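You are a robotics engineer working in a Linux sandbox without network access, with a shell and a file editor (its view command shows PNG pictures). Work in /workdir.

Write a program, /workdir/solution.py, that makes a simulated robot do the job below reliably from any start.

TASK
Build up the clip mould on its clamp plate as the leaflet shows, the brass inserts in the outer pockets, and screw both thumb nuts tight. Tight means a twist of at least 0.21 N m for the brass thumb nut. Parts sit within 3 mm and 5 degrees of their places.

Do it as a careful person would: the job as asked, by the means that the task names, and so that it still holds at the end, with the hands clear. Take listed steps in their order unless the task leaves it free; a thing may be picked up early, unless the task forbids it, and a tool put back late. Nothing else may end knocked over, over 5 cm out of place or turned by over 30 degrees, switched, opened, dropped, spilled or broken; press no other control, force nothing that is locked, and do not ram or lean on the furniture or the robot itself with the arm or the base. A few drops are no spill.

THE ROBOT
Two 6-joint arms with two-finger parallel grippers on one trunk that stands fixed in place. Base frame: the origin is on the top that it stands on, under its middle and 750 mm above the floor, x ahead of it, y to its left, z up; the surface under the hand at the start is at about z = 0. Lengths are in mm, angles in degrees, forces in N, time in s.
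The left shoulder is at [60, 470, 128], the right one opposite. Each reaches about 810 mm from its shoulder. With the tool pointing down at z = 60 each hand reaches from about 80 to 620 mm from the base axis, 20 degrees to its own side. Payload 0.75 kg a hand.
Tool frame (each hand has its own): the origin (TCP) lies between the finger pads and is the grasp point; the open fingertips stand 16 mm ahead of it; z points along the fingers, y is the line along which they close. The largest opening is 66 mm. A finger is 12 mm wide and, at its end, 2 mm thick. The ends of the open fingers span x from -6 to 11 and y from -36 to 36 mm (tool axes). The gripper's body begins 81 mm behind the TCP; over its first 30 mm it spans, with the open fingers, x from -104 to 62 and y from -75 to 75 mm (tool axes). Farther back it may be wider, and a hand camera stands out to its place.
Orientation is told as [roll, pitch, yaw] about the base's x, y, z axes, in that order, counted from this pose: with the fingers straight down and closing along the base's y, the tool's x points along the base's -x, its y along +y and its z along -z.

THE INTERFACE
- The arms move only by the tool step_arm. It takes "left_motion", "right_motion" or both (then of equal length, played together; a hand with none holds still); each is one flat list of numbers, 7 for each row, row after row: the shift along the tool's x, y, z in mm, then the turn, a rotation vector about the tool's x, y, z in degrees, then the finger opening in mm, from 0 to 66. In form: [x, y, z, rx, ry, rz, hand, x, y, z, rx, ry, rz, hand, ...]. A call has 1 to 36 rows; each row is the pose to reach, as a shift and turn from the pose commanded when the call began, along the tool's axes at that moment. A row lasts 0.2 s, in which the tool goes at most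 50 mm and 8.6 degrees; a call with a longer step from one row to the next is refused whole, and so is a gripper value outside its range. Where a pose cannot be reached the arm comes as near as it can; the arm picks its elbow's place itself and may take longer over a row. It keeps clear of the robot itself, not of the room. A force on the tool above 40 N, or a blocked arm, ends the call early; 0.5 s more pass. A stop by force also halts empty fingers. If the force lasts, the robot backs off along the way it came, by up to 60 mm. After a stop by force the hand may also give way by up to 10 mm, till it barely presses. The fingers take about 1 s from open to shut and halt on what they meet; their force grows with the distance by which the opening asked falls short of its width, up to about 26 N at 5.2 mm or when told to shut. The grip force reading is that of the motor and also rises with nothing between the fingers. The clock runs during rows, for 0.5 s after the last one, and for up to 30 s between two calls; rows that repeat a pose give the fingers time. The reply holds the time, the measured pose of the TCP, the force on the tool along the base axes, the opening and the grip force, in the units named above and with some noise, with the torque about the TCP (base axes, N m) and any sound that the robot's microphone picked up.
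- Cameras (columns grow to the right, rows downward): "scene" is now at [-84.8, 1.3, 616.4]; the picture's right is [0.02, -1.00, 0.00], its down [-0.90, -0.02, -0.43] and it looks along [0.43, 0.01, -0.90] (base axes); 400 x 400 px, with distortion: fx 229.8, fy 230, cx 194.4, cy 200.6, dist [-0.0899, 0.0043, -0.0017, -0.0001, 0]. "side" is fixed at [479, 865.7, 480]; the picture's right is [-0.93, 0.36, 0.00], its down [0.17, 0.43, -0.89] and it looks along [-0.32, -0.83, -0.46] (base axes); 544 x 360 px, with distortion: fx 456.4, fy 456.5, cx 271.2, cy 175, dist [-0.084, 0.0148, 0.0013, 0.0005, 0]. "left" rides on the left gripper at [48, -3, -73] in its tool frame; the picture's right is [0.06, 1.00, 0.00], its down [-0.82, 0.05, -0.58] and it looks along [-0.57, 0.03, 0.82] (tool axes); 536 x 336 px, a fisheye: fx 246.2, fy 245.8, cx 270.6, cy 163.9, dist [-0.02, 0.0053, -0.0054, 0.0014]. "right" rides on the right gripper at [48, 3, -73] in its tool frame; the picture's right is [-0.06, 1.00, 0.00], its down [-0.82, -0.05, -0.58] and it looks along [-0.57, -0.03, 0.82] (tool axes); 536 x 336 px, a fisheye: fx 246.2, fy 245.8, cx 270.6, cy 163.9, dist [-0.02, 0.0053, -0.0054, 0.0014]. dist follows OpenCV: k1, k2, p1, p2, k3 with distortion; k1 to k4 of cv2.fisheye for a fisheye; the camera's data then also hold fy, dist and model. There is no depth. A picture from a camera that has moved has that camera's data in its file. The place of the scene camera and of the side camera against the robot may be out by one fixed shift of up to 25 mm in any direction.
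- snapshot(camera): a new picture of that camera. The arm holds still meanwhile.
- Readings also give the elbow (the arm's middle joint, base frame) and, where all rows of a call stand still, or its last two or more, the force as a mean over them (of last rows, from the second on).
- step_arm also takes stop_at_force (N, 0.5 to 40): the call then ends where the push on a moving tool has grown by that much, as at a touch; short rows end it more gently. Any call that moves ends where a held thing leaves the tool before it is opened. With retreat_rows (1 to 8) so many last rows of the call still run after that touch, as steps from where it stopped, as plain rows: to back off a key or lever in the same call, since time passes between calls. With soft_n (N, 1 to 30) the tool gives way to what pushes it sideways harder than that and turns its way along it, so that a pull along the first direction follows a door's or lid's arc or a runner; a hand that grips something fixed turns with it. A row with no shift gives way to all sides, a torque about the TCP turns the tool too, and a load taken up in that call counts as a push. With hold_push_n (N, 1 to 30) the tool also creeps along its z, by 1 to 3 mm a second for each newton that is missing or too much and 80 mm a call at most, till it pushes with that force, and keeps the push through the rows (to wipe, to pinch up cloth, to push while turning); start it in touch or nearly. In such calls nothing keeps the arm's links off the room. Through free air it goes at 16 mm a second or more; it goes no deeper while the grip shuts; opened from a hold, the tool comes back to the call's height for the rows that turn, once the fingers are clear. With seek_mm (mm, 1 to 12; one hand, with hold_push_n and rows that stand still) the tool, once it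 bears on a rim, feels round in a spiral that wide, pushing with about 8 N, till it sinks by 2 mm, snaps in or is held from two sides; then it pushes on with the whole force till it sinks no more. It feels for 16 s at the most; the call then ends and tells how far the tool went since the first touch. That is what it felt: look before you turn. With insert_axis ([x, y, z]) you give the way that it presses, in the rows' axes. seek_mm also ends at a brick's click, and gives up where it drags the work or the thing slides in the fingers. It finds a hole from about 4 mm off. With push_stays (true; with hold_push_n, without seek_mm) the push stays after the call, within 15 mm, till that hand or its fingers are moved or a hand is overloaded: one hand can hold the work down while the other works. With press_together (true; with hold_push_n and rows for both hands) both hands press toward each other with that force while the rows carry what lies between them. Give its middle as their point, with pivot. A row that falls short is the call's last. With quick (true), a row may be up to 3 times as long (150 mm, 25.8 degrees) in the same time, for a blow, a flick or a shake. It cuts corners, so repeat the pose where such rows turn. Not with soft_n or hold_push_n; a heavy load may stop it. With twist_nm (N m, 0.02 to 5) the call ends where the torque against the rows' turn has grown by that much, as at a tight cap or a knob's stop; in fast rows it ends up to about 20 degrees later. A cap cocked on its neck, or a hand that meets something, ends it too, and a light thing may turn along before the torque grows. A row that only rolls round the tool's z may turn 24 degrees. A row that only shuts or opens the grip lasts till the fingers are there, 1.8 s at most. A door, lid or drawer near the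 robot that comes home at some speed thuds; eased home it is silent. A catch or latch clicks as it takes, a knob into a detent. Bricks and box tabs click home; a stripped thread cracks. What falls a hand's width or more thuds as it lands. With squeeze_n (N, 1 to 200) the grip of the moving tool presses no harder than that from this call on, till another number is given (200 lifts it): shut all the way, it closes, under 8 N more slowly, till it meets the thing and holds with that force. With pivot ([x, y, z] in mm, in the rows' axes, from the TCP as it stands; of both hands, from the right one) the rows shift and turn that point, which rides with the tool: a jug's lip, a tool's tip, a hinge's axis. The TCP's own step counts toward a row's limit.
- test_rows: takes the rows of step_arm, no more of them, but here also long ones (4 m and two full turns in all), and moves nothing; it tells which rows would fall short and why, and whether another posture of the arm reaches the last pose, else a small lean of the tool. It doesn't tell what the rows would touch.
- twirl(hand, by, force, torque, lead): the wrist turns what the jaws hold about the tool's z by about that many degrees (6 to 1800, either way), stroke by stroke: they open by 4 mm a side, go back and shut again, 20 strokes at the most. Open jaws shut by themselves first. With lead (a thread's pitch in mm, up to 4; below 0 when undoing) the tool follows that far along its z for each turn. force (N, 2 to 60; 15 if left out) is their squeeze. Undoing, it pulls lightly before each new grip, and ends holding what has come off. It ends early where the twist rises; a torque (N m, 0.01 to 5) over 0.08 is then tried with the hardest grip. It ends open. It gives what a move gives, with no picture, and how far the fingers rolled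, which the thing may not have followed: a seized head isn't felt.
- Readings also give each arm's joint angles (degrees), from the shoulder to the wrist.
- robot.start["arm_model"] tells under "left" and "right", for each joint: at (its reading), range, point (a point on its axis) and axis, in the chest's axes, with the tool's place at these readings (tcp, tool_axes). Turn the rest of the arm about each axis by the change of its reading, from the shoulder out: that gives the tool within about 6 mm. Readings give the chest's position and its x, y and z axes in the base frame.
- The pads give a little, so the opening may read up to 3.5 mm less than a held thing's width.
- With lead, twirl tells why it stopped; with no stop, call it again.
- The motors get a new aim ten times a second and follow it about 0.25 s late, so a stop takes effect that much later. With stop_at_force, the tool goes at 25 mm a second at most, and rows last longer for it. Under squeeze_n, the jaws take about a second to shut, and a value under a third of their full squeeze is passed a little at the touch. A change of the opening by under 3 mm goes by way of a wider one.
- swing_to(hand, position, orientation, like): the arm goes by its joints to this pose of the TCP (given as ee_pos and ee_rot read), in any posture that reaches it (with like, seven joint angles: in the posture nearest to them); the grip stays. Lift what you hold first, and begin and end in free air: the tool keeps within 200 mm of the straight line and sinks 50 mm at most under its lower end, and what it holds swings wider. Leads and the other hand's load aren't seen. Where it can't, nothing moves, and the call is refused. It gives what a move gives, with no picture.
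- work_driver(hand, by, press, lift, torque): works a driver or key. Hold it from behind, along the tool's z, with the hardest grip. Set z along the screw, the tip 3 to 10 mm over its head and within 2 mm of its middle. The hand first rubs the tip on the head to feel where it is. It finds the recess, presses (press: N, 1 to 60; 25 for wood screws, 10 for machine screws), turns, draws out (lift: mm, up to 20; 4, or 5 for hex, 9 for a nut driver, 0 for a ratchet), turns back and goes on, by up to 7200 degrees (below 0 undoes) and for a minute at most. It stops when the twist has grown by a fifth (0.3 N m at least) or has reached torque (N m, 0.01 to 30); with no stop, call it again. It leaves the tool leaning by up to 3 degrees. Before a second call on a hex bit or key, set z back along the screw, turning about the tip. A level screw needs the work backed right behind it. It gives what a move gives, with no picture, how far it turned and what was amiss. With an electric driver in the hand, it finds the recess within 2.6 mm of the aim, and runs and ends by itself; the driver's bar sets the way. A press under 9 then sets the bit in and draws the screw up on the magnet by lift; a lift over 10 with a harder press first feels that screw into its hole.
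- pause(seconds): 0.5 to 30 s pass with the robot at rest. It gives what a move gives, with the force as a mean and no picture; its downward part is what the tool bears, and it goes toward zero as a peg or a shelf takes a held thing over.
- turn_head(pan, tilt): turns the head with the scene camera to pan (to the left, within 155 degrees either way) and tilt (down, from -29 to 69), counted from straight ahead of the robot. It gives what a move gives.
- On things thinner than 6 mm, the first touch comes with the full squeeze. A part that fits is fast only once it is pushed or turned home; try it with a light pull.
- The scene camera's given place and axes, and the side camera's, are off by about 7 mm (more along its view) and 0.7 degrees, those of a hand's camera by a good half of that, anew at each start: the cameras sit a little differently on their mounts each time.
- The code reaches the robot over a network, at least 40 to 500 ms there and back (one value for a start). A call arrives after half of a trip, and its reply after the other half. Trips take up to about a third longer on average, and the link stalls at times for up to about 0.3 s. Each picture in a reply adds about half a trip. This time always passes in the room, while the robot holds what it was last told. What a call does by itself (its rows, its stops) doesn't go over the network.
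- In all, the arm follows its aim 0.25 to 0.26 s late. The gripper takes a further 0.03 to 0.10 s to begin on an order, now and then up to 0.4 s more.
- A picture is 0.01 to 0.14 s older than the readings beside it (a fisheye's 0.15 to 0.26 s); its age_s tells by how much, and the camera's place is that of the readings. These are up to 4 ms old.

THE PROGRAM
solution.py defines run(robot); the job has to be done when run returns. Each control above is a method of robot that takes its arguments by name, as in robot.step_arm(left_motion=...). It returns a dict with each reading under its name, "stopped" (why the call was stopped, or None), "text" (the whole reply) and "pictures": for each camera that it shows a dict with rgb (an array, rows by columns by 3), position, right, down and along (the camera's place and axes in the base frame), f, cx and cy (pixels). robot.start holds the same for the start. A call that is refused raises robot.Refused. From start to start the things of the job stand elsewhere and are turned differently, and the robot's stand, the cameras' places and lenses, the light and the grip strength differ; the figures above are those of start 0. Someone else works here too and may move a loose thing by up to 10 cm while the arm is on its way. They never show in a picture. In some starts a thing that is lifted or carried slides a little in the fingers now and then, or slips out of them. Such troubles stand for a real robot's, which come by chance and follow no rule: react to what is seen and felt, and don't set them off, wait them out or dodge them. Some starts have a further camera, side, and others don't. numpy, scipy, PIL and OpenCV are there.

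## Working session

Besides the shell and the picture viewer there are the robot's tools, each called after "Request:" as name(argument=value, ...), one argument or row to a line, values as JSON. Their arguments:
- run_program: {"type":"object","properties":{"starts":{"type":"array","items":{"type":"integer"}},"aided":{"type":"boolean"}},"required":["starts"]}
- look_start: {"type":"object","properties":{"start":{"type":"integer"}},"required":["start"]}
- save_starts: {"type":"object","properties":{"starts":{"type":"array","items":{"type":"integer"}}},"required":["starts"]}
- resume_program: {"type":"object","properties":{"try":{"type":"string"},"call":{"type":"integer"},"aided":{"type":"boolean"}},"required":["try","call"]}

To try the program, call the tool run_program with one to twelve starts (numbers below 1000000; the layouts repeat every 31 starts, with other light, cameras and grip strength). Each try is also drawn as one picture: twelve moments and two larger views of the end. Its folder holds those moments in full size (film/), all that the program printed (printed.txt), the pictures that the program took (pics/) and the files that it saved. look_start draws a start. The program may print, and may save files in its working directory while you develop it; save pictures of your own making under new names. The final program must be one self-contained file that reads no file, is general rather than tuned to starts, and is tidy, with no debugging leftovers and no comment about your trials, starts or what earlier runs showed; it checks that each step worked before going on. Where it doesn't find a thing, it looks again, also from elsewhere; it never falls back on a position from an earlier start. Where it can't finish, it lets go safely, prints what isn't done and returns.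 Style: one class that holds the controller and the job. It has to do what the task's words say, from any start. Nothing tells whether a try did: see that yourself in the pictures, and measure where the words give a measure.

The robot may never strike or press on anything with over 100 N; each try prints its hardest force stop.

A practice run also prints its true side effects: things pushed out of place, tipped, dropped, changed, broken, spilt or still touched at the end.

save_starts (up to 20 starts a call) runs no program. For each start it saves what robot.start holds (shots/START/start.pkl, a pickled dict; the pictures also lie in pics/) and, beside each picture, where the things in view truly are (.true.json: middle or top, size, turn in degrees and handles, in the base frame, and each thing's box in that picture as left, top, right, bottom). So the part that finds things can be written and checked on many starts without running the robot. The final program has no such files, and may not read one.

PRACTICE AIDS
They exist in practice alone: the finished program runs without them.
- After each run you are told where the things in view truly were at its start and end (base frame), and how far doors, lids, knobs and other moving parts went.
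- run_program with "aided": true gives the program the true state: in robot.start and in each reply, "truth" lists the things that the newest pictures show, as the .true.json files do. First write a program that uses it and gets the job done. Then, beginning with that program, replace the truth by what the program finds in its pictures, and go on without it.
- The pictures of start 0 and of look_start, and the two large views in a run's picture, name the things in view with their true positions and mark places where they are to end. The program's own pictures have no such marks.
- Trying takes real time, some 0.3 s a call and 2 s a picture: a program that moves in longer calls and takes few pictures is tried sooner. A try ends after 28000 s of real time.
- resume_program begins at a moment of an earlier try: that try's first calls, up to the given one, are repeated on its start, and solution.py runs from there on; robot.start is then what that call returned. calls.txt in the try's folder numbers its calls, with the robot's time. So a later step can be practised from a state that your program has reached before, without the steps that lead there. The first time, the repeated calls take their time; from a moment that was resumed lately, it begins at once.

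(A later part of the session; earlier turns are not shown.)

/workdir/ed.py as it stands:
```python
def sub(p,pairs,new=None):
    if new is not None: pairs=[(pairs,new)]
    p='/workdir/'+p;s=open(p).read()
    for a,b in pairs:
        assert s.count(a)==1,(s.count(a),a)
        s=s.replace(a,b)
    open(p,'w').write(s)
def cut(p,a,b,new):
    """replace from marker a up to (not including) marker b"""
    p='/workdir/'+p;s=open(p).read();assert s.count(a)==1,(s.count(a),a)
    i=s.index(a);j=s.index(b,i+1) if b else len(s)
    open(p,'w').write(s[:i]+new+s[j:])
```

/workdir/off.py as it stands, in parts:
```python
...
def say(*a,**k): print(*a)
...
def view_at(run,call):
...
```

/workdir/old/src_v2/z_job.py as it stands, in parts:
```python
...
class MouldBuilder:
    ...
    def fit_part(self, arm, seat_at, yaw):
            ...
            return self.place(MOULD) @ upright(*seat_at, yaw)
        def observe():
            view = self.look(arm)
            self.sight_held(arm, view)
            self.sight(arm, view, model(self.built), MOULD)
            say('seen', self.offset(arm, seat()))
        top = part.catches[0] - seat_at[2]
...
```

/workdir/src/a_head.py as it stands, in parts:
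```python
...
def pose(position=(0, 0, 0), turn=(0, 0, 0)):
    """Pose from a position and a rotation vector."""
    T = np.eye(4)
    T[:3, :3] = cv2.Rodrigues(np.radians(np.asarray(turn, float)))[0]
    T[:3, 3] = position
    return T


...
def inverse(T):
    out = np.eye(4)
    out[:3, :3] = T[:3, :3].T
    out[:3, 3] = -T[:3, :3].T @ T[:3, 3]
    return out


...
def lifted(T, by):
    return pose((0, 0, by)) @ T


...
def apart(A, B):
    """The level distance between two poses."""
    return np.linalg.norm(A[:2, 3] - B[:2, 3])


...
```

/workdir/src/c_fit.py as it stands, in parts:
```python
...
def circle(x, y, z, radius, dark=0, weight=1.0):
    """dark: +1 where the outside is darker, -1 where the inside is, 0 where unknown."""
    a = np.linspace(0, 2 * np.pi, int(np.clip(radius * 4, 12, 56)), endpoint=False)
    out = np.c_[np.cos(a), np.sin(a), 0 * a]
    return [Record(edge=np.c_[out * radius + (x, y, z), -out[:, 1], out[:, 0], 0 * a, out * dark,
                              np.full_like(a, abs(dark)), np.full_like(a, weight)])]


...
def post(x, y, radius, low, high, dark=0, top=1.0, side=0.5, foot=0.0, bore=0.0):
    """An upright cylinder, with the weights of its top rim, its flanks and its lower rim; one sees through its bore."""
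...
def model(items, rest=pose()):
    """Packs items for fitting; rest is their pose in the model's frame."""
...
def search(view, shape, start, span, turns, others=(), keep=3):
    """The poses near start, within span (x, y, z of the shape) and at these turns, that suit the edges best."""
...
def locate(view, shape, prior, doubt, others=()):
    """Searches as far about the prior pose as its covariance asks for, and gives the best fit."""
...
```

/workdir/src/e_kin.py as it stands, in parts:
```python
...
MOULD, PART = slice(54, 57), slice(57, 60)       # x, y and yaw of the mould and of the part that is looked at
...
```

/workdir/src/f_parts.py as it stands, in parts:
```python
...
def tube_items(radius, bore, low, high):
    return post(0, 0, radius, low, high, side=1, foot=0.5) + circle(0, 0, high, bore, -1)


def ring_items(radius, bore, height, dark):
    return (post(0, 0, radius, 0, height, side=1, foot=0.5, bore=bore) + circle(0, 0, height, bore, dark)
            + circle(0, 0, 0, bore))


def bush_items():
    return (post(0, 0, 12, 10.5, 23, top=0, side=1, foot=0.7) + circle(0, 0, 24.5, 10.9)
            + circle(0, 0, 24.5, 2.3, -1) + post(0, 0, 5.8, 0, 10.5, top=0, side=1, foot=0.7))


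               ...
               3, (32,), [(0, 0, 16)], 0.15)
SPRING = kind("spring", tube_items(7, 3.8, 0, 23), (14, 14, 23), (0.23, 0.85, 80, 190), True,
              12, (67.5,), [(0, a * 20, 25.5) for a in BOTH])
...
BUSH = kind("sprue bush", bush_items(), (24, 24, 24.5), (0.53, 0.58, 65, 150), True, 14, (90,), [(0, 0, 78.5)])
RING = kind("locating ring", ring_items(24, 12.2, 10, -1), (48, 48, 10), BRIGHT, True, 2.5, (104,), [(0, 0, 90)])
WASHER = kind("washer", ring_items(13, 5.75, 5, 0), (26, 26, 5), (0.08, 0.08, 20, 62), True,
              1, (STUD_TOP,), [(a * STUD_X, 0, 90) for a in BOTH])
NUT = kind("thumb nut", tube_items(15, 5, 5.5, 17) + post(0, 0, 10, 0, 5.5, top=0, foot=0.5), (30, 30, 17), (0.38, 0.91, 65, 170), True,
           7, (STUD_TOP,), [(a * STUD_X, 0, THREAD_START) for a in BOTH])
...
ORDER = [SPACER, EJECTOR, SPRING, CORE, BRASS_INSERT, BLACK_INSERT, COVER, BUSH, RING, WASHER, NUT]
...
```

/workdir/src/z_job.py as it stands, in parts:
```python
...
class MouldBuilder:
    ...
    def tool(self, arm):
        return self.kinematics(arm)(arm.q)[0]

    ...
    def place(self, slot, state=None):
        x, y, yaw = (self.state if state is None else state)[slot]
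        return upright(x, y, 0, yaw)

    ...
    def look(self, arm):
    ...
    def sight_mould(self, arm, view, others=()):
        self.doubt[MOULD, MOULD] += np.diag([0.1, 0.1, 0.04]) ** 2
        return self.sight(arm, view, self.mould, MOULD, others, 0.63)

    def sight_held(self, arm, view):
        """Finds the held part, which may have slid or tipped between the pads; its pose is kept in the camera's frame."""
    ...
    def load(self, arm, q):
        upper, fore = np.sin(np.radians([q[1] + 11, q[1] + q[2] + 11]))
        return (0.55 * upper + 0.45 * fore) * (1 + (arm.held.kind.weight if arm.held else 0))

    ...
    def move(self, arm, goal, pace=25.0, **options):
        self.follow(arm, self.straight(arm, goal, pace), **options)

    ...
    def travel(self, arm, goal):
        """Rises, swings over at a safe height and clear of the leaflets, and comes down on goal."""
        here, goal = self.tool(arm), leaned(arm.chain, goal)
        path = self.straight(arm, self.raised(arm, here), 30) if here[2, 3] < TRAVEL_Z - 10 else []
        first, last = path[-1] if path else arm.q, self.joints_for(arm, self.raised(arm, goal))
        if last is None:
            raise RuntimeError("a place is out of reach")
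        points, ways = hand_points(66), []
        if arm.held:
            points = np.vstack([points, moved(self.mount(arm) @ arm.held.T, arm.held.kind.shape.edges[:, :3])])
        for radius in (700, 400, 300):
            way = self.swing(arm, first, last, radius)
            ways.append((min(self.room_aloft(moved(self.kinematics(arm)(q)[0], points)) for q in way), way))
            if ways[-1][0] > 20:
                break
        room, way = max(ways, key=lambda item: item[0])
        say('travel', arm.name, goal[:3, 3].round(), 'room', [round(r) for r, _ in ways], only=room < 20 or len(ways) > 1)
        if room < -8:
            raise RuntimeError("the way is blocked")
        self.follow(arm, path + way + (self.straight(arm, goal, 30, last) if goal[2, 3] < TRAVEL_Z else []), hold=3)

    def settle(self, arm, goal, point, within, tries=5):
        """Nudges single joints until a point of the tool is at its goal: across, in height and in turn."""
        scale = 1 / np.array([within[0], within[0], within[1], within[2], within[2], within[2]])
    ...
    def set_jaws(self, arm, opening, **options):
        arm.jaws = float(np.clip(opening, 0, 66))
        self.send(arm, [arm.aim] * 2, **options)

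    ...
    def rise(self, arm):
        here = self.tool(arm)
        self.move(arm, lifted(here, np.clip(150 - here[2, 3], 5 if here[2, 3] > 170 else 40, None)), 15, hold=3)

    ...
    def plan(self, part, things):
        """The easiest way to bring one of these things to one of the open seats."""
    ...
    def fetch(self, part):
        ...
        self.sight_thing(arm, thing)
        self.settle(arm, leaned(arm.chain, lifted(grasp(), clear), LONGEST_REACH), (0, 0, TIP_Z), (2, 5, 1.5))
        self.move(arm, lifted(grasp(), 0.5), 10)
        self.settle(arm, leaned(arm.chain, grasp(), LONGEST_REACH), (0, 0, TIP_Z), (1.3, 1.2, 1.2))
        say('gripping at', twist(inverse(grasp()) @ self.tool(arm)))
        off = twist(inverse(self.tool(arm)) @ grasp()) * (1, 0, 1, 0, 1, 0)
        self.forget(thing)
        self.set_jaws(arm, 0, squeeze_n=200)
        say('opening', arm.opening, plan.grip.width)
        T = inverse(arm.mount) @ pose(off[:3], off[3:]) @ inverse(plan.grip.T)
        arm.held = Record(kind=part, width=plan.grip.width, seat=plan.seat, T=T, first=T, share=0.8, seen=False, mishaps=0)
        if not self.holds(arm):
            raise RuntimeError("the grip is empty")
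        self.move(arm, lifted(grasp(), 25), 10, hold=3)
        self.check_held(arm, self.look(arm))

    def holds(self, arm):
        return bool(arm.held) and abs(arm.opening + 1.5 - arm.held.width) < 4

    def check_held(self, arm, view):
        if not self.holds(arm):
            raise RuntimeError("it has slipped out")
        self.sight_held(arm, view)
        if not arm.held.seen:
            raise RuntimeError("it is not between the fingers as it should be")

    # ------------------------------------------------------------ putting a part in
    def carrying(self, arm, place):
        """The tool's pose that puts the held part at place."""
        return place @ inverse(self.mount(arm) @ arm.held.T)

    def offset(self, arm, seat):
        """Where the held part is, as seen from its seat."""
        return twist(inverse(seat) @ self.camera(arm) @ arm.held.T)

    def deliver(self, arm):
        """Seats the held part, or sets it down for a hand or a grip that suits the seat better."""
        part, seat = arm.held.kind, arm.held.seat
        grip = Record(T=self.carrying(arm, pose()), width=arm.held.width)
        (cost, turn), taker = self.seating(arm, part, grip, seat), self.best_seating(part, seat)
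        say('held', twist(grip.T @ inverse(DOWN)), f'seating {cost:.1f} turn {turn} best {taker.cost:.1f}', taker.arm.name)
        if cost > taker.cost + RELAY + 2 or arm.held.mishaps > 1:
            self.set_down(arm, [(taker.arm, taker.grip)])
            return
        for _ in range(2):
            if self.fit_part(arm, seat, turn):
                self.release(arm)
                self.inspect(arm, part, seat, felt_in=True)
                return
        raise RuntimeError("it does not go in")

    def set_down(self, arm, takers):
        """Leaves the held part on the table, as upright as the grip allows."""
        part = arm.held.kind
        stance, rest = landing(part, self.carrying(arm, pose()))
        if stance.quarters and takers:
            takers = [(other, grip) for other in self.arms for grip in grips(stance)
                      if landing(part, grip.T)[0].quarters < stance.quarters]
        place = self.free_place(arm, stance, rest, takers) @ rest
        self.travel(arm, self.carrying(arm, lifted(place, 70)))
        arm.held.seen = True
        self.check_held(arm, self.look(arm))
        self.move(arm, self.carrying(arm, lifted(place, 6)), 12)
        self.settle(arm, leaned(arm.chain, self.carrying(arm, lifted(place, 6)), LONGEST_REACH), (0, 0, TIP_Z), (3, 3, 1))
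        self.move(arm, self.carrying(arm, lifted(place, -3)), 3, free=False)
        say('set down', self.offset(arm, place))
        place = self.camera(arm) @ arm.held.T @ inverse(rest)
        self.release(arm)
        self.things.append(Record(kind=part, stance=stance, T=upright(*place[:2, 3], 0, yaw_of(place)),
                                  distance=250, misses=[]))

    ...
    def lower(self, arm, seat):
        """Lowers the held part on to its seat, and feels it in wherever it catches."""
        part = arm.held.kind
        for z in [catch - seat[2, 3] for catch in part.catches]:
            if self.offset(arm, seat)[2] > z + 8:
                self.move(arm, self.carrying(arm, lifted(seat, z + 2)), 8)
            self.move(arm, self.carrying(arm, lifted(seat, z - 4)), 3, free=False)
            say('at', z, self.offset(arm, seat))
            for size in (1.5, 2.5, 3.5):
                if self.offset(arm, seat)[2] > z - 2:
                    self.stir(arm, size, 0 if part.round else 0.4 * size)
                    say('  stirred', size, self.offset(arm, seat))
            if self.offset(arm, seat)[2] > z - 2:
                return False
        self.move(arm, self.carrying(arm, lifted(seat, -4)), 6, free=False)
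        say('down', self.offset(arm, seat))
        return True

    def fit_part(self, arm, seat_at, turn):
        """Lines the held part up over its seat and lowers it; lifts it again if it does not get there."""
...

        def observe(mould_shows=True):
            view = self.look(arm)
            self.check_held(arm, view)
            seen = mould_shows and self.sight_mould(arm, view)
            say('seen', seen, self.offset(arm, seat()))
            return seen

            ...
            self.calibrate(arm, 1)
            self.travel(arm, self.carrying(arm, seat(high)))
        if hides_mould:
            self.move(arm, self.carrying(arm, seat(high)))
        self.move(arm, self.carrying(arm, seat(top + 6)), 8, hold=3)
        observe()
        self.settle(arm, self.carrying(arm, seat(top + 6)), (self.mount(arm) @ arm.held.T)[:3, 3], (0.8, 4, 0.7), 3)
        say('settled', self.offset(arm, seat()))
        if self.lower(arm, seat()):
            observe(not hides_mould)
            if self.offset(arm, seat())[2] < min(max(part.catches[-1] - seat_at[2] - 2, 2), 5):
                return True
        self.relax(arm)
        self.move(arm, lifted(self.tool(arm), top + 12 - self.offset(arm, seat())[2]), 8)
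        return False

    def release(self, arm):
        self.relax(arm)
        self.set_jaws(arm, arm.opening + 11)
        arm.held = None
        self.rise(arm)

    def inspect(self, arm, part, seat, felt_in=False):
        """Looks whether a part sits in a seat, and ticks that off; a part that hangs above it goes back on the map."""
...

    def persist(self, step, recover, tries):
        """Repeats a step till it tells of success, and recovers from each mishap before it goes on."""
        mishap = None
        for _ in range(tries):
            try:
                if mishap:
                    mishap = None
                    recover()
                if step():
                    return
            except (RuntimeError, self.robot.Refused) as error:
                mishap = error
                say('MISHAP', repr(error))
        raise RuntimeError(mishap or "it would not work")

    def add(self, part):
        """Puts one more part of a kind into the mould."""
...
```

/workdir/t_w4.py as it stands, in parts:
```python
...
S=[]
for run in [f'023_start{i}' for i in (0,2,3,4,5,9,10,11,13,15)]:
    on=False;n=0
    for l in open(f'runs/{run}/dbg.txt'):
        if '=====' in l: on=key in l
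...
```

View /workdir/v/a.png

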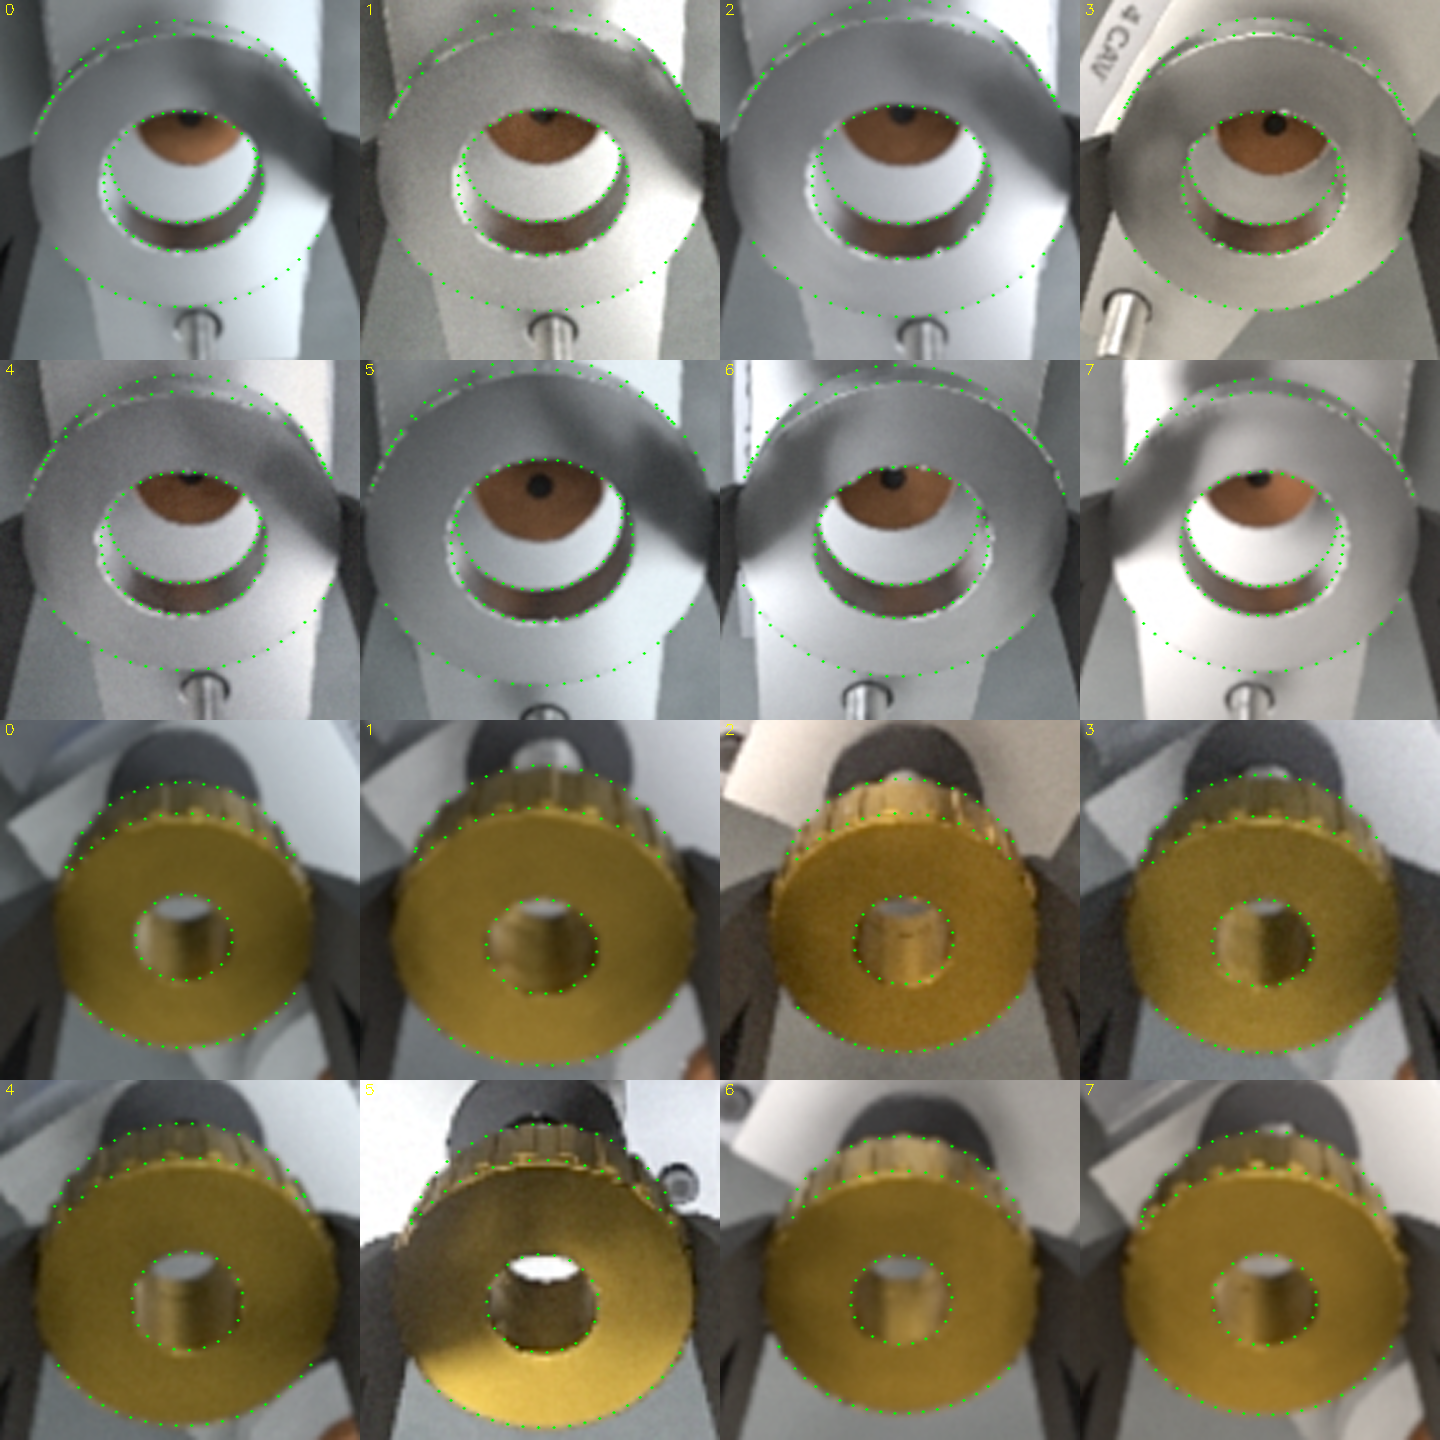

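```bash
cd /workdir && cat > st2.py <<'E'
import glob,re,sys,collections,pickle,numpy as np
S=collections.defaultdict(list);Z=collections.defaultdict(list)
for d in sorted(glob.glob(f'runs/{sys.argv[1]}_*')):
    C,F=pickle.load(open(d+'/log.pkl','rb'))
    for l in open(d+'/dbg.txt'):
        if not l.startswith('['): continue
        c=int(l[1:].split()[0]);t=l.split('] ',1)[-1]
        if t.startswith('====='): part=t[6:].strip()
        if t.startswith('opening'): o0=float(t.split()[1]);w=float(t.split()[2]);side=[k for k in C[c-1][1] if 'motion' in k][0].split('_')[0];down=False
        if t.startswith('down'): down=True
        if t.startswith('seen') and down: Z[part].append(float(t.split('[')[1].split()[2]));down=False
        if t.startswith('in hand'):
            o=[x for x in C[:c] if side+'_opening' in x[2]][-1][2][side+'_opening'];S[part].append(o-o0)
            if abs(o-o0)>.8: print(d,c,part,o0,o)
        if t.startswith('MISHAP') and 'left' in t: print(d,c,t[:60].strip(),[x[2].get(side+'_opening') for x in C[c-1:c+2]])
for p in S: print(p,np.round(np.percentile(S[p],[0,5,50,95,100]),1),np.round(np.sort(Z[p])[[0,-4,-3,-2,-1]],1))
E
python st2.py 023; grep -h MISHAP runs/023*/dbg.txt | cut -d']' -f2 | cut -c1-80| sort | uniq -c
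```

```text
runs/023_start0 339 MISHAP RuntimeError('stopped in row 6 (right hand): the held [0.0, 0.0, 58.1]
runs/023_start10 74 MISHAP RuntimeError('left hand out of reach, approached as f [65.9, 65.9, 42.0]
runs/023_start10 428 washer 24.1 23.1
runs/023_start11 417 washer 24.9 23.6
runs/023_start11 419 washer 24.9 23.6
runs/023_start11 424 washer 24.9 23.1
runs/023_start12 101 MISHAP RuntimeError('left hand out of reach, approached as f [36.2, 36.2, 36.2]
runs/023_start12 108 MISHAP RuntimeError('left hand out of reach, approached as f [36.2, 36.2, 36.2]
runs/023_start12 115 MISHAP RuntimeError('left hand out of reach, approached as f [36.2, 36.2, 36.2]
runs/023_start12 120 MISHAP RuntimeError('left hand out of reach, approached as f [36.2, 36.2, 36.2]
runs/023_start12 127 MISHAP RuntimeError('left hand out of reach, approached as f [36.2, 36.2, 36.2]
runs/023_start12 136 MISHAP RuntimeError('left hand out of reach, approached as f [36.2, 36.2, 36.2]
runs/023_start12 141 MISHAP RuntimeError('left hand out of reach, approached as f [36.2, 36.2, 36.2]
runs/023_start12 150 MISHAP RuntimeError('left hand out of reach, approached as f [36.2, 36.2, 36.2]
runs/023_start12 157 MISHAP RuntimeError('left hand out of reach, approached as f [36.2, 36.2, 36.2]
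runs/023_start12 162 MISHAP RuntimeError('left hand out of reach, approached as f [36.2, 36.2, 36.2]
runs/023_start12 173 MISHAP RuntimeError('left hand out of reach, approached as f [36.2, 36.2, 36.2]
runs/023_start13 242 MISHAP RuntimeError('stopped in row 9 (right hand): the held [0.0, 0.0, 44.2]
runs/023_start13 257 MISHAP RuntimeError('stopped in row 1 (right hand): the held [0.0, 0.0, 44.2]
runs/023_start13 403 washer 24.8 23.8
runs/023_start13 499 MISHAP RuntimeError('stopped in row 8 (right hand): the held [0.0, 0.0, 40.1]
runs/023_start13 543 thumb nut 28.2 27.2
runs/023_start15 120 MISHAP RuntimeError('stopped in row 10 (left hand): the held [0.0, 0.0, 65.9]
runs/023_start15 439 thumb nut 28.1 26.9
runs/023_start3 176 MISHAP RuntimeError('stopped in row 6 (left hand): the held [0.0, 0.0, 66.1]
runs/023_start3 188 MISHAP RuntimeError('stopped in row 6 (left hand): the held [0.0, 0.0, 65.8]
runs/023_start3 422 washer 24.9 22.6
runs/023_start3 426 washer 24.9 21.5
runs/023_start3 428 washer 24.9 21.5
runs/023_start3 433 washer 24.9 21.5
runs/023_start3 483 thumb nut 29.0 27.3
runs/023_start3 487 thumb nut 29.0 27.3
runs/023_start3 489 thumb nut 29.0 27.3
runs/023_start3 492 thumb nut 29.0 27.0
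runs/023_start4 464 thumb nut 28.5 27.3
runs/023_start7 350 MISHAP RuntimeError('left hand out of reach, approached as f [39.5, 39.5, 39.5]
runs/023_start7 354 MISHAP RuntimeError('left hand out of reach, approached as f [39.5, 39.5, 39.5]
runs/023_start7 358 MISHAP RuntimeError('left hand out of reach, approached as f [39.5, 39.5, 39.5]
runs/023_start7 362 MISHAP RuntimeError('left hand out of reach, approached as f [39.5, 39.5, 39.5]
runs/023_start9 452 thumb nut 28.7 27.2
spacer [0. 0. 0. 0. 0.] [-1.4 -0.7 -0.6 -0.6 -0.5]
ejector plate [0. 0. 0. 0. 0.] [0.4 0.8 0.8 0.8 1.2]
spring [-0.4 -0.2  0.   0.   0. ] [-0.9  0.5  0.7  1.   1.2]
core plate [-0.1 -0.1  0.   0.3  0.3] [-0.4  0.2  0.3  0.4  0.5]
brass insert [0. 0. 0. 0. 0.] [-1.  -0.4 -0.4 -0.1  0. ]
black insert [0. 0. 0. 0. 0.] [-1.2  0.1  1.9  4.4  4.6]
cover plate [0. 0. 0. 0. 0.] [-0.4 -0.1 -0.   0.   0.2]
sprue bush [-0.2 -0.1  0.   0.   0. ] [-1.4 -0.6 -0.5 -0.3  0.2]
locating ring [-0.3  0.   0.   0.   0. ] [0.4 0.9 0.9 1.  1. ]
washer [-3.4 -1.3  0.   0.   0. ] [-1.8  3.5  5.   9.9 17.6]
thumb nut [-2.  -1.4  0.   0.   0. ] [-0.9 -0.4 -0.4  3.2  5.5]
      4  MISHAP RuntimeError('a place is out of reach')
      1  MISHAP RuntimeError('it does not go in')
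      1  MISHAP RuntimeError('it has slipped out')
      7  MISHAP RuntimeError('it is not where it was')
     16  MISHAP RuntimeError('left hand out of reach, approached as far as the arm can')
      5  MISHAP RuntimeError('right hand out of reach, approached as far as the arm can'
      1  MISHAP RuntimeError('stopped in row 1 (right hand): the held thing left the too
      1  MISHAP RuntimeError('stopped in row 10 (left hand): the held thing left the too
      2  MISHAP RuntimeError('stopped in row 6 (left hand): the held thing left the tool
      1  MISHAP RuntimeError('stopped in row 6 (right hand): the held thing left the too
      1  MISHAP RuntimeError('stopped in row 8 (right hand): the held thing left the too
      1  MISHAP RuntimeError('stopped in row 9 (right hand): the held thing left the too
```

```bash
cd /workdir && cat > st3.py <<'E'
import glob,re,sys,collections,pickle,numpy as np
S=collections.defaultdict(list)
for d in sorted(sum((glob.glob(f'runs/{r}_*') for r in sys.argv[1:]),[])):
    for l in open(d+'/dbg.txt'):
        if not l.startswith('['): continue
        c=int(l[1:].split()[0]);t=l.split('] ',1)[-1]
        if t.startswith('====='): part=t[6:].strip()
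        if t.startswith('at '): z=round(float(t.split()[1]),1);S[part,z].append(float(t.split('[')[1].split()[2])-z)
for p,a in S.items(): a=np.sort(a);print(p,len(a),np.round(a[[0,len(a)//2]],1),np.round(a[-7:],1))
E
python st3.py 023
```

```text
('spacer', 96.3) 24 [-7.3 -4. ] [-3.4 -3.3 -3.2 -3.1 -3.1 -3.  -2.9]
('spacer', 71.5) 24 [-6.  -3.6] [-3.2 -3.1 -2.9 -2.8 -2.7 -2.3 -2. ]
('spacer', 6.0) 24 [-5. -4.] [-3.7 -3.3 -3.3 -3.2 -3.  -2.6 -2.4]
('ejector plate', 16.0) 11 [-4.6 -3.9] [-4.  -3.9 -3.8 -3.7 -3.6 -3.5 -2.9]
('spring', 42.0) 22 [-5.8 -3.7] [-3.3 -3.3 -3.3 -3.1 -3.  -2.8 -2.5]
('core plate', 62.3) 11 [-6.  -4.3] [-4.5 -4.3 -4.1 -3.8 -3.5 -3.3 -1.6]
('core plate', 37.5) 11 [-4.9 -3.9] [-4.1 -3.9 -3.6 -3.6 -3.2 -1.9 -1.4]
('core plate', 24.0) 11 [-4.6 -3.7] [-3.8 -3.7 -3.6 -3.6 -3.5 -3.3 -2.2]
('core plate', 17.5) 11 [-6.2 -4.1] [-4.3 -4.1 -4.  -3.6 -2.6 -2.4 -0.8]
('brass insert', 14.0) 22 [-6.7 -4.2] [-3.8 -3.6 -3.5 -3.4 -2.6 -2.5 -1.7]
('brass insert', 8.0) 22 [-5.6 -3.5] [-3.3 -3.1 -3.1 -2.6 -2.6 -2.5 -1.2]
('black insert', 14.0) 22 [-6.6 -4.1] [-3.6 -3.4 -3.3 -3.3 -3.2 -3.1 -2.9]
('black insert', 8.0) 22 [-5.  -3.8] [-3.3 -3.2 -3.2 -3.1 -2.9 -2.9 -2.6]
('cover plate', 44.3) 11 [-7.  -4.3] [-4.6 -4.3 -4.3 -4.2 -4.1 -3.9 -2.6]
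('cover plate', 19.5) 11 [-4.7 -3.9] [-3.9 -3.9 -3.4 -3.2 -3.1 -2.8  1.4]
('cover plate', 8.0) 11 [-4.6 -3.6] [-3.6 -3.6 -3.5 -3.4 -3.2 -3.  -1. ]
('sprue bush', 11.5) 10 [-6.2 -3.4] [-3.7 -3.6 -3.4 -3.4 -3.2 -2.6 -2.5]
('locating ring', 14.0) 10 [-5.7 -4.2] [-4.7 -4.4 -4.2 -4.1 -4.1 -3.9 -3.8]
('washer', 22.3) 22 [-4.9 -3.4] [-3.2 -3.1 -2.4 -2.2 -2.1 -1.5 -1.4]
('thumb nut', 7.8) 19 [-6.3 -4.2] [-3.2 -2.9 -2.9 -2.9 -1.7 -0.8  0.1]
```

```bash
cd /workdir && cat > e1.py <<'E'
from ed import *
cut('src/f_parts.py','def ring_items(','def bush_items','''def ring_items(radius, bore, low, high, dark):
    return (post(0, 0, radius, low, high, side=1, foot=0.5, bore=bore) + circle(0, 0, high, bore, dark)
            + circle(0, 0, low, bore))


''')
sub('src/f_parts.py',[('ring_items(24, 12.2, 10, -1)','ring_items(24, 12.3, 0.4, 9.65, -1)'),('ring_items(13, 5.75, 5, 0)','ring_items(13, 5.75, 0, 5, 0)'),
 ('tube_items(7, 3.8, 0, 23)','tube_items(7, 4.05, 0, 23.2)'),('tube_items(15, 5, 5.5, 17) + post(0, 0, 10, 0, 5.5,','tube_items(15, 5.5, 5.2, 17) + post(0, 0, 10, 0, 5.2,')])
sub('src/z_job.py',[
('''        say('opening', arm.opening, plan.grip.width)
        T = inverse(arm.mount) @ pose(off[:3], off[3:]) @ inverse(plan.grip.T)
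        arm.held = Record(kind=part, width=plan.grip.width, seat=plan.seat, T=T, first=T, share=0.8, seen=False, mishaps=0)
        if not self.holds(arm):
            raise RuntimeError("the grip is empty")
''','''        say('opening', arm.opening, plan.grip.width)
        if abs(arm.opening + 1.5 - plan.grip.width) > 4:
            self.set_jaws(arm, plan.grip.opening)
            raise RuntimeError("the fingers have missed it")
        T = inverse(arm.mount) @ pose(off[:3], off[3:]) @ inverse(plan.grip.T)
        arm.held = Record(kind=part, width=plan.grip.width, opening=arm.opening, seat=plan.seat,
                          T=T, first=T, share=0.8, seen=False, mishaps=0)
'''),
('''        return bool(arm.held) and abs(arm.opening + 1.5 - arm.held.width) < 4
''','''        return bool(arm.held) and arm.opening > 2.5
'''),
('''        self.sight_held(arm, view)
        if not arm.held.seen:
            raise RuntimeError("it is not between the fingers as it should be")
''','''        self.sight_held(arm, view)
        if not arm.held.seen or abs(arm.opening - arm.held.opening) > 2.25:
            raise RuntimeError("it is not between the fingers as it should be")
'''),
('''        arm.held.seen = True
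        self.check_held(arm, self.look(arm))
        self.move(arm, self.carrying(arm, lifted(place, 6)), 12)''','''        arm.held.seen, arm.held.opening = True, arm.opening
        self.check_held(arm, self.look(arm))
        self.move(arm, self.carrying(arm, lifted(place, 6)), 12)'''),
('''            if self.fit_part(arm, seat, turn):
                self.release(arm)
                self.inspect(arm, part, seat, felt_in=True)
''','''            if self.fit_part(arm, seat, turn):
                felt_in = arm.held.seen
                self.release(arm)
                self.inspect(arm, part, seat, felt_in)
'''),
('''                if self.offset(arm, seat)[2] > z - 2:
                    self.stir''','''                if self.offset(arm, seat)[2] > z - 2.75:
                    self.stir'''),
('''            if self.offset(arm, seat)[2] > z - 2:
                return False''','''            if self.offset(arm, seat)[2] > z - 2.75:
                return False'''),
('''        if self.lower(arm, seat()):
            observe(not hides_mould)
            if self.offset(arm, seat())[2] < min(max(part.catches[-1] - seat_at[2] - 2, 2), 5):
                return True
''','''        down = self.lower(arm, seat())
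        arm.held.seen = False
        if down:
            view = self.look(arm)
            self.sight_held(arm, view)
            if not hides_mould:
                self.sight_mould(arm, view)
            say('seen', arm.held.seen, self.offset(arm, seat()))
            limit = min(part.catches[-1] - seat_at[2] - 2, part.size[2] / 2, 5) if arm.held.seen else 1.7
            if self.offset(arm, seat())[2] < limit and abs(arm.opening - arm.held.opening) < 2.25:
                return True
'''),
('''        def observe(mould_shows=True):
            view = self.look(arm)
            self.check_held(arm, view)
            seen = mould_shows and self.sight_mould(arm, view)
''','''        def observe():
            view = self.look(arm)
            self.check_held(arm, view)
            seen = self.sight_mould(arm, view)
'''),
])
cut('src/z_job.py','''        if arm.held:
            arm.held.mishaps += 1''','''    def persist''','''        if arm.held:
            arm.held.mishaps += 1
            self.set_jaws(arm, 0)
            if not self.holds(arm):
                self.last_seen[part.name] = self.tool(arm)[:2, 3]
                self.gone_missing.add(part.name)
                arm.held = None
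                self.set_jaws(arm, part.size[:2].max() + 10)
        here = self.tool(arm)
        self.rise(arm)
        for seat in list(self.open_seats[part.name]):
            if not arm.held and apart(here, self.place(MOULD) @ pose(seat)) < 30:
                self.inspect(arm, part, seat)

''')
E
PYTHONPATH=. python e1.py && python t_wash.py 023_start{3,13,9,0,4,5,10,11,15,2} | cut -c1-220
```

```text
023_start3
  locati 374:0.90>0.87/0.31 0.0,-0.3,0.1 | 376:0.76>0.77/0.38 -0.2,0.3,-0.0 | 378:0.76>0.81/0.37 0.0,-0.1,-0.1 | 382:0.67>0.69/0.33 -0.6,-0.5,0.0 | 
  washer 394:0.76>0.72/0.37 -0.5,0.6,0.1 | 396:0.55>0.79/0.27 -0.1,0.1,0.0 | 398:0.59>0.76/0.34 -0.0,0.1,0.0 | 401:0.62>0.61/0.25* -0.1,-0.0,0.0 | 
  washer 413:0.80>0.68/0.26 -0.5,0.6,0.1 | 416:0.55>0.84/0.33 -0.2,0.2,-0.1 | 418:0.62>0.78/0.29 -0.1,0.2,0.0 | 422:0.46>0.46/0.23* -8.9,-6.3,0.2 | 426:0.37>0.43/0.43* -4.2,-10.0,-16.1 | 428:0.32>0.33/0.44* -5.6,2.4,0.5 
023_start13
  locati 376:0.93>0.90/0.33 0.0,-0.4,0.2 | 378:0.77>0.83/0.40 -0.0,0.1,-0.1 | 380:0.80>0.83/0.31 -0.0,-0.0,-0.1 | 383:0.67>0.68/0.37* 0.2,-0.6,-0.2 | 
  washer 395:0.73>0.70/0.34 -0.4,0.5,0.1 | 397:0.56>0.77/0.26 -0.1,0.2,0.1 | 399:0.55>0.71/0.28 0.0,0.0,0.0 | 403:0.94>0.72/0.23* 1.7,-0.8,-8.3 | 
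  washer 415:0.78>0.76/0.35 -0.4,0.5,0.1 | 418:0.61>0.78/0.30 -0.3,0.2,0.0 | 420:0.64>0.78/0.27 -0.1,0.2,0.1 | 426:0.82>0.78/0.28 0.1,-0.2,0.0 | 430:0.56>0.80/0.26 0.0,-0.1,-0.1 | 432:0.58>0.72/0.25 -0.1,0.1,0.0 | 435:0.
  washer 456:0.64>0.71/0.37 0.0,-0.1,-0.3 | 458:0.52>0.77/0.39 -0.3,0.9,-1.6 | 460:0.57>0.76/0.44 0.1,-0.1,-0.2 | 464:0.92>0.75/0.35 0.3,-0.2,-0.1 |
023_start9
  locati 350:0.84>0.89/0.36 0.0,-0.3,0.0 | 352:0.75>0.78/0.40 0.1,-0.2,-0.1 | 354:0.81>0.84/0.40 0.1,-0.2,-0.1 | 357:0.73>0.71/0.36 0.2,-0.6,-0.2 | 
  washer 373:0.78>0.72/0.36 0.0,-0.0,0.1 | 375:0.55>0.70/0.22 0.1,-0.1,-0.0 | 377:0.60>0.62/0.19 -0.0,0.0,-0.0 | 380:0.69>0.73/0.38 0.1,-0.0,0.0 | 
  washer 394:0.82>0.76/0.34 -0.1,0.1,0.0 | 397:0.60>0.74/0.28 -0.2,0.2,-0.0 | 399:0.57>0.71/0.26 -0.0,0.3,0.0 | 407:0.92>0.86/0.28 -0.1,0.0,0.0 |
023_start0
  locati 352:0.99>0.90/0.31 0.0,-0.4,0.2 | 354:0.74>0.80/0.43 -0.1,0.1,0.1 | 356:0.80>0.83/0.38 0.0,-0.1,-0.1 | 362:0.64>0.66/0.42* 0.1,-0.5,-0.1 | 
  washer 378:0.75>0.66/0.23* -0.4,0.5,0.1 | 380:0.50>0.74/0.24 -0.1,0.2,-0.0 | 382:0.59>0.75/0.33 -0.0,0.1,-0.1 | 386:0.67>0.64/0.36 2.8,-3.5,-1.0 | 
  washer 398:0.74>0.65/0.24* -0.2,0.2,0.1 | 400:0.69>0.88/0.31 0.1,-0.4,-0.0 | 
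  washer 414:0.67>0.83/0.32 -0.1,0.1,-0.0 | 416:0.52>0.71/0.30 -0.2,0.4,0.1 | 418:0.58>0.72/0.35 -0.0,0.1,0.0 | 422:0.71>0.74/0.28 -0.1,-0.0,0.0 |
023_start4
  locati 359:0.90>0.87/0.32 -0.0,-0.3,0.2 | 362:0.83>0.94/0.36 -0.1,0.2,0.1 | 
  locati 376:0.84>0.88/0.34 -0.2,-0.1,-0.1 | 378:0.81>0.85/0.32 -0.0,0.0,-0.3 | 380:0.86>0.90/0.31 -0.0,0.1,-0.2 | 383:0.84>0.82/0.28 0.2,-0.4,-0.1 | 
  washer 398:0.84>0.86/0.37 0.1,-0.1,0.1 | 401:0.62>0.79/0.28 0.2,-0.5,-0.2 | 403:0.66>0.80/0.22 0.1,-0.1,-0.1 | 409:0.84>0.84/0.24 -0.1,0.3,0.1 | 
  washer 421:0.81>0.85/0.29 -0.0,0.1,0.0 | 423:0.70>0.89/0.32 -0.1,0.1,-0.0 | 
  washer 437:0.74>0.92/0.37 -0.1,0.1,0.1 | 439:0.59>0.76/0.26* -0.1,0.3,0.1 | 441:0.52>0.73/0.32* 0.1,-0.0,-0.0 | 444:1.00>0.81/0.30 1.0,-1.6,-0.7 |
023_start5
  locati 380:0.86>0.89/0.36 -0.0,-0.3,0.1 | 382:0.77>0.79/0.42 0.0,-0.1,-0.0 | 384:0.76>0.80/0.36 0.1,-0.2,-0.1 | 388:0.55>0.66/0.34* -0.8,0.2,0.1 | 
  washer 406:0.82>0.82/0.34 -0.4,0.5,0.1 | 408:0.58>0.82/0.25 -0.1,0.2,0.1 | 410:0.58>0.77/0.32 -0.1,0.1,0.0 | 416:0.71>0.69/0.37 -0.1,0.1,0.1 | 
  washer 429:0.79>0.83/0.38 -0.4,0.4,0.1 | 432:0.58>0.83/0.28 -0.2,0.2,0.0 | 434:0.60>0.80/0.29 -0.1,0.1,0.0 | 437:0.92>0.82/0.34 -0.1,0.1,0.1 |
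023_start10
  locati 386:0.77>0.86/0.35 -0.0,-0.3,-0.0 | 388:0.77>0.85/0.39 0.1,-0.3,-0.1 | 390:0.76>0.82/0.35 0.2,-0.2,0.0 | 393:0.83>0.81/0.31 0.1,-0.4,-0.1 | 
  washer 406:0.87>0.86/0.39 -0.2,0.2,0.1 | 409:0.67>0.88/0.27 -0.0,-0.2,0.1 | 411:0.67>0.82/0.27 0.1,-0.1,0.0 | 414:0.67>0.78/0.31 -0.0,0.1,0.0 | 
  washer 426:0.90>0.86/0.40 -0.1,0.2,0.1 | 428:0.60>0.83/0.37 -0.1,0.1,0.2 | 
  washer 442:0.66>0.84/0.39 -0.1,0.2,0.0 | 444:0.53>0.76/0.33 -0.1,0.3,0.1 | 446:0.60>0.76/0.34 -0.0,0.0,0.0 | 449:0.85>0.81/0.35 0.0,-0.0,0.0 |
023_start11
  locati 373:0.90>0.90/0.37 -0.0,-0.3,-0.0 | 375:0.73>0.80/0.37 0.1,-0.4,-0.1 | 377:0.74>0.79/0.33 0.0,-0.1,-0.1 | 383:0.68>0.65/0.36* 0.1,-0.5,-0.1 | 
  washer 399:0.85>0.84/0.45 -0.4,0.5,0.1 | 401:0.68>0.84/0.29 -0.1,0.0,0.1 | 
  washer 415:0.64>0.78/0.37 -0.0,0.1,0.0 | 417:0.54>0.65/0.35 -0.1,0.6,0.1 | 419:0.64>0.78/0.27* -1.4,-0.1,12.8 | 424:0.76>0.89/0.35 0.6,0.1,0.0 | 
  washer 438:0.77>0.96/0.36 -0.1,0.2,0.1 | 440:0.84>0.98/0.29 -0.0,-0.1,-0.1 | 
  washer 454:0.59>0.76/0.35 -0.1,0.2,0.0 | 456:0.48>0.66/0.39 0.0,0.2,0.0 | 458:0.58>0.66/0.41 -0.0,0.1,0.0 | 463:0.83>0.78/0.15 -0.1,-0.4,0.0 |
023_start15
  locati 365:0.88>0.94/0.36 0.1,-0.3,0.2 | 367:0.76>0.85/0.35 0.0,-0.1,-0.0 | 369:0.77>0.81/0.33 0.1,-0.2,0.0 | 373:0.77>0.78/0.30 0.0,-0.3,-0.0 | 
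  washer 389:0.75>0.71/0.36 -0.3,0.4,0.2 | 391:0.60>0.86/0.29 0.0,-0.0,0.1 | 393:0.62>0.81/0.30 0.1,-0.1,-0.1 | 396:0.64>0.62/0.15* 1.4,0.1,-12.1 | 
  washer 408:0.84>0.82/0.38 -0.4,0.6,0.1 | 410:0.60>0.74/0.30 -0.2,0.3,0.2 | 412:0.67>0.73/0.37 -0.1,0.1,0.2 | 418:0.88>0.86/0.36 -0.0,-0.1,0.0 |
023_start2
  locati 325:0.93>0.94/0.31 0.0,-0.4,0.2 | 327:0.73>0.79/0.40* -0.0,0.1,-0.1 | 329:0.74>0.79/0.37 0.0,-0.0,-0.1 | 333:0.67>0.72/0.43* -0.0,-0.3,-0.1 | 
  washer 349:0.72>0.75/0.35 -0.0,0.1,0.0 | 351:0.54>0.66/0.22 0.1,-0.1,-0.0 | 353:0.60>0.65/0.24 -0.0,0.1,-0.0 | 356:0.99>0.90/0.32* 1.2,-0.2,-12.0 | 
  washer 368:0.73>0.67/0.29 -0.2,0.3,0.1 | 370:0.59>0.81/0.33 0.0,-0.2,0.0 |
```

```bash
cd /workdir && cat > t_w5.py <<'E'
from off import *
import re
key=sys.argv[1];part=[k for k in ORDER if k.name==key][0]
S=[]
for run in [f'023_start{i}' for i in (0,2,3,4,5,9,10,11,13,15)]:
    on=False
    for l in open(f'runs/{run}/dbg.txt'):
        if '=====' in l: on=l.strip().endswith('===== '+key)
        if not on or not l.startswith('['): continue
        t=l.split('] ',1)[1];c=int(l[1:].split()[0])
        if t.startswith('plan'): seat=eval(re.search(r'\(.*\)',t)[0].replace('np.float64',''))
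        if t.startswith('seen'): hov=c;ho=np.array(t.split('[')[1].split(']')[0].split(),float)
        if t.startswith('at '): at=np.array(t.split('[')[1].split(']')[0].split(),float);h=(hov,ho)
        if t.startswith('down'): S.append((run,c+1,seat,h,at,np.array(t.split('[')[1].split(']')[0].split(),float)))
def off_at(v,sh,seat):
    T=v.fits[0][3].copy();M=v.fits[-1][3]
    ax=np.cross(T[:3,2],M[:3,2]);T[:3,:3]=pose(turn=np.degrees(ax))[:3,:3]@T[:3,:3]
    r=locate(v,sh,T,(2,2,2,.5,.5,.01))
    S_=M@pose(seat);x=np.cross(M[:3,2],(1,0,0));x/=np.linalg.norm(x);R=np.array([x,np.cross(M[:3,2],x),M[:3,2]])
    return R@(r.T[:3,3]-S_[:3,3]),r.share
for scale in map(float,sys.argv[2:]):
    sh=model(ring_items(13*scale,5.75*scale,0,5,0)) if part is WASHER else part.shape
    D=[]
    for run,c,seat,(hc,ho),at,dn in S:
        d,s=off_at(view_at(run,c),sh,seat);h,s2=off_at(view_at(run,hc),sh,seat)
        print(run,c,'down',d,f'{s:.2f} old',dn[:3],'hover',h,'old',ho[:3],'contact x,y',(at-ho)[:2]+h[:2],'old',at[:2],'CAUGHT' if at[2]>part.catches[0]-seat[2]-2.75 else '')
        if dn[2]<2: D.append(d)
    print(scale,np.mean(D,0),np.std(D,0))
E
python t_w5.py washer 1.0; python t_w5.py washer 0.99 | tail -1
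```

```text
023_start0 386 down [2.41 0.61 2.2 ] 0.47 old [ 0.61 -0.72 -2.  ] hover [ 0.11 -0.88 27.19] old [-0.25  0.95 27.49] contact x,y [ 1.12 -2.14] old [ 0.76 -0.31] 
023_start0 422 down [-0.21 -0.1  -1.07] 0.40 old [ 0.27  0.57 -1.41] hover [ 0.59  0.41 28.97] old [-0.56 -0.67 28.98] contact x,y [1.41 1.43] old [0.26 0.35] 
023_start2 356 down [-0.28  0.21  0.05] 0.63 old [ 0.59 -0.19 -0.88] hover [ 0.14 -0.04 28.6 ] old [-0.07  0.02 28.73] contact x,y [ 0.86 -0.24] old [ 0.65 -0.18] 
023_start3 401 down [-0.67 -0.47 -1.38] 0.44 old [ 0.85  0.42 -1.85] hover [-0.07  0.33 27.95] old [-0.29 -0.27 28.33] contact x,y [0.73 0.33] old [ 0.51 -0.27] 
023_start3 422 down [-5.78  0.98 12.19] 0.36 old [-2.4  -1.    5.04] hover [-0.54 -0.26 28.  ] old [ 0.47  0.18 28.01] contact x,y [-1.48 -0.65] old [-0.47 -0.21] CAUGHT
023_start3 433 down [-5.97  1.09 12.79] 0.32 old [-1.85 -1.25  3.4 ] hover [-5.06 -0.84 27.31] old [-0.9  -0.02 30.36] contact x,y [-5.02 -1.24] old [-0.86 -0.42] CAUGHT
023_start4 409 down [-0.82 -0.4  -0.24] 0.63 old [0.54 0.31 0.57] hover [-0.78 -0.18 28.99] old [ 1.06  0.13 28.73] contact x,y [-1.16  0.13] old [0.68 0.44] 
023_start4 444 down [-1.53  0.36 -2.51] 0.71 old [ 0.14 -0.49 -0.3 ] hover [-0.65 -0.02 28.72] old [ 0.44 -0.18 29.49] contact x,y [-0.64 -0.27] old [ 0.45 -0.43] 
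023_start5 416 down [-0.6   0.49 -0.73] 0.56 old [ 0.62 -0.68 -0.76] hover [-1.61 -0.07 27.18] old [ 0.96  0.02 28.06] contact x,y [-1.85 -0.6 ] old [ 0.72 -0.51] 
023_start5 437 down [-0.82 -0.31 -0.09] 0.60 old [ 0.56  0.01 -0.08] hover [-0.86  0.43 28.36] old [ 0.49 -0.4  29.02] contact x,y [-1.01  0.83] old [ 0.34 -0.  ] 
023_start9 380 down [ 0.18 -0.58  0.81] 0.47 old [0.16 0.89 0.54] hover [-0.07 -0.01 28.35] old [ 0.2  -0.08 28.49] contact x,y [0.04 0.69] old [0.31 0.62] 
023_start9 407 down [-0.73  0.44 -0.69] 0.51 old [ 0.58 -0.41 -0.88] hover [ 0.21 -0.01 28.5 ] old [ 0.06  0.11 28.32] contact x,y [-0.01 -0.24] old [-0.16 -0.12] CAUGHT
023_start10 414 down [ 0.08  0.15 -0.82] 0.64 old [-0.61 -0.22 -0.84] hover [ 0.21 -0.34 28.31] old [-0.11  0.51 28.27] contact x,y [ 0.02 -1.23] old [-0.3  -0.38] 
023_start10 449 down [-0.45 -0.41 -1.34] 0.50 old [ 0.17  0.53 -1.35] hover [-0.21  0.33 27.71] old [ 0.31 -0.41 27.75] contact x,y [-0.36  1.05] old [0.16 0.31] 
023_start11 424 down [ 0.63 -0.29 -1.3 ] 0.51 old [ 0.16  0.43 -1.28] hover [-0.46  0.72 29.39] old [ 0.61 -0.7  29.41] contact x,y [-1.28  1.53] old [-0.21  0.11] 
023_start11 463 down [-1.43  0.67 -1.69] 0.60 old [ 1.2  -0.45 -1.53] hover [ 1.72  0.8  26.8 ] old [-1.76 -1.08 26.92] contact x,y [3.58 1.56] old [ 0.1  -0.32] 
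023_start13 403 down [-0.71 -0.4  -1.31] 0.51 old [ 0.96  0.23 -1.56] hover [-1.12  0.26 27.67] old [ 0.97 -0.15 27.97] contact x,y [-1.27  0.92] old [0.82 0.51] 
023_start13 426 down [-0.17  0.11  9.81] 0.59 old [0.04 0.13 9.74] hover [-0.19  1.01 27.04] old [ 0.39 -1.02 27.72] contact x,y [-0.77  2.09] old [-0.19  0.06] CAUGHT
023_start13 435 down [ 0.77  0.14 18.19] 0.69 old [-0.05 -0.15 16.7 ] hover [ 0.35  0.03 28.38] old [-0.26 -0.08 28.55] contact x,y [ 0.72 -0.14] old [ 0.11 -0.25] CAUGHT
023_start13 464 down [-0.96  0.41 -1.39] 0.58 old [ 0.86 -0.63 -0.97] hover [ 0.16  1.3  27.12] old [-0.26 -1.3  27.41] contact x,y [0.63 2.34] old [ 0.21 -0.26] 
023_start15 396 down [-0.22 -0.01 -1.23] 0.57 old [-0.03 -0.33 -1.39] hover [-0.09 -0.12 27.55] old [ 0.21  0.17 27.32] contact x,y [-0.14 -0.28] old [0.16 0.01] 
023_start15 418 down [0.   0.12 1.19] 0.63 old [-0.13  0.08  0.91] hover [ 0.59 -1.02 28.56] old [-0.42  0.85 29.04] contact x,y [ 0.96 -1.47] old [-0.05  0.4 ] 
1.0 [-0.34  0.03 -0.64] [0.85 0.4  1.11]
0.99 [-0.03  0.04  0.01] [0.84 0.4  1.1 ]
```

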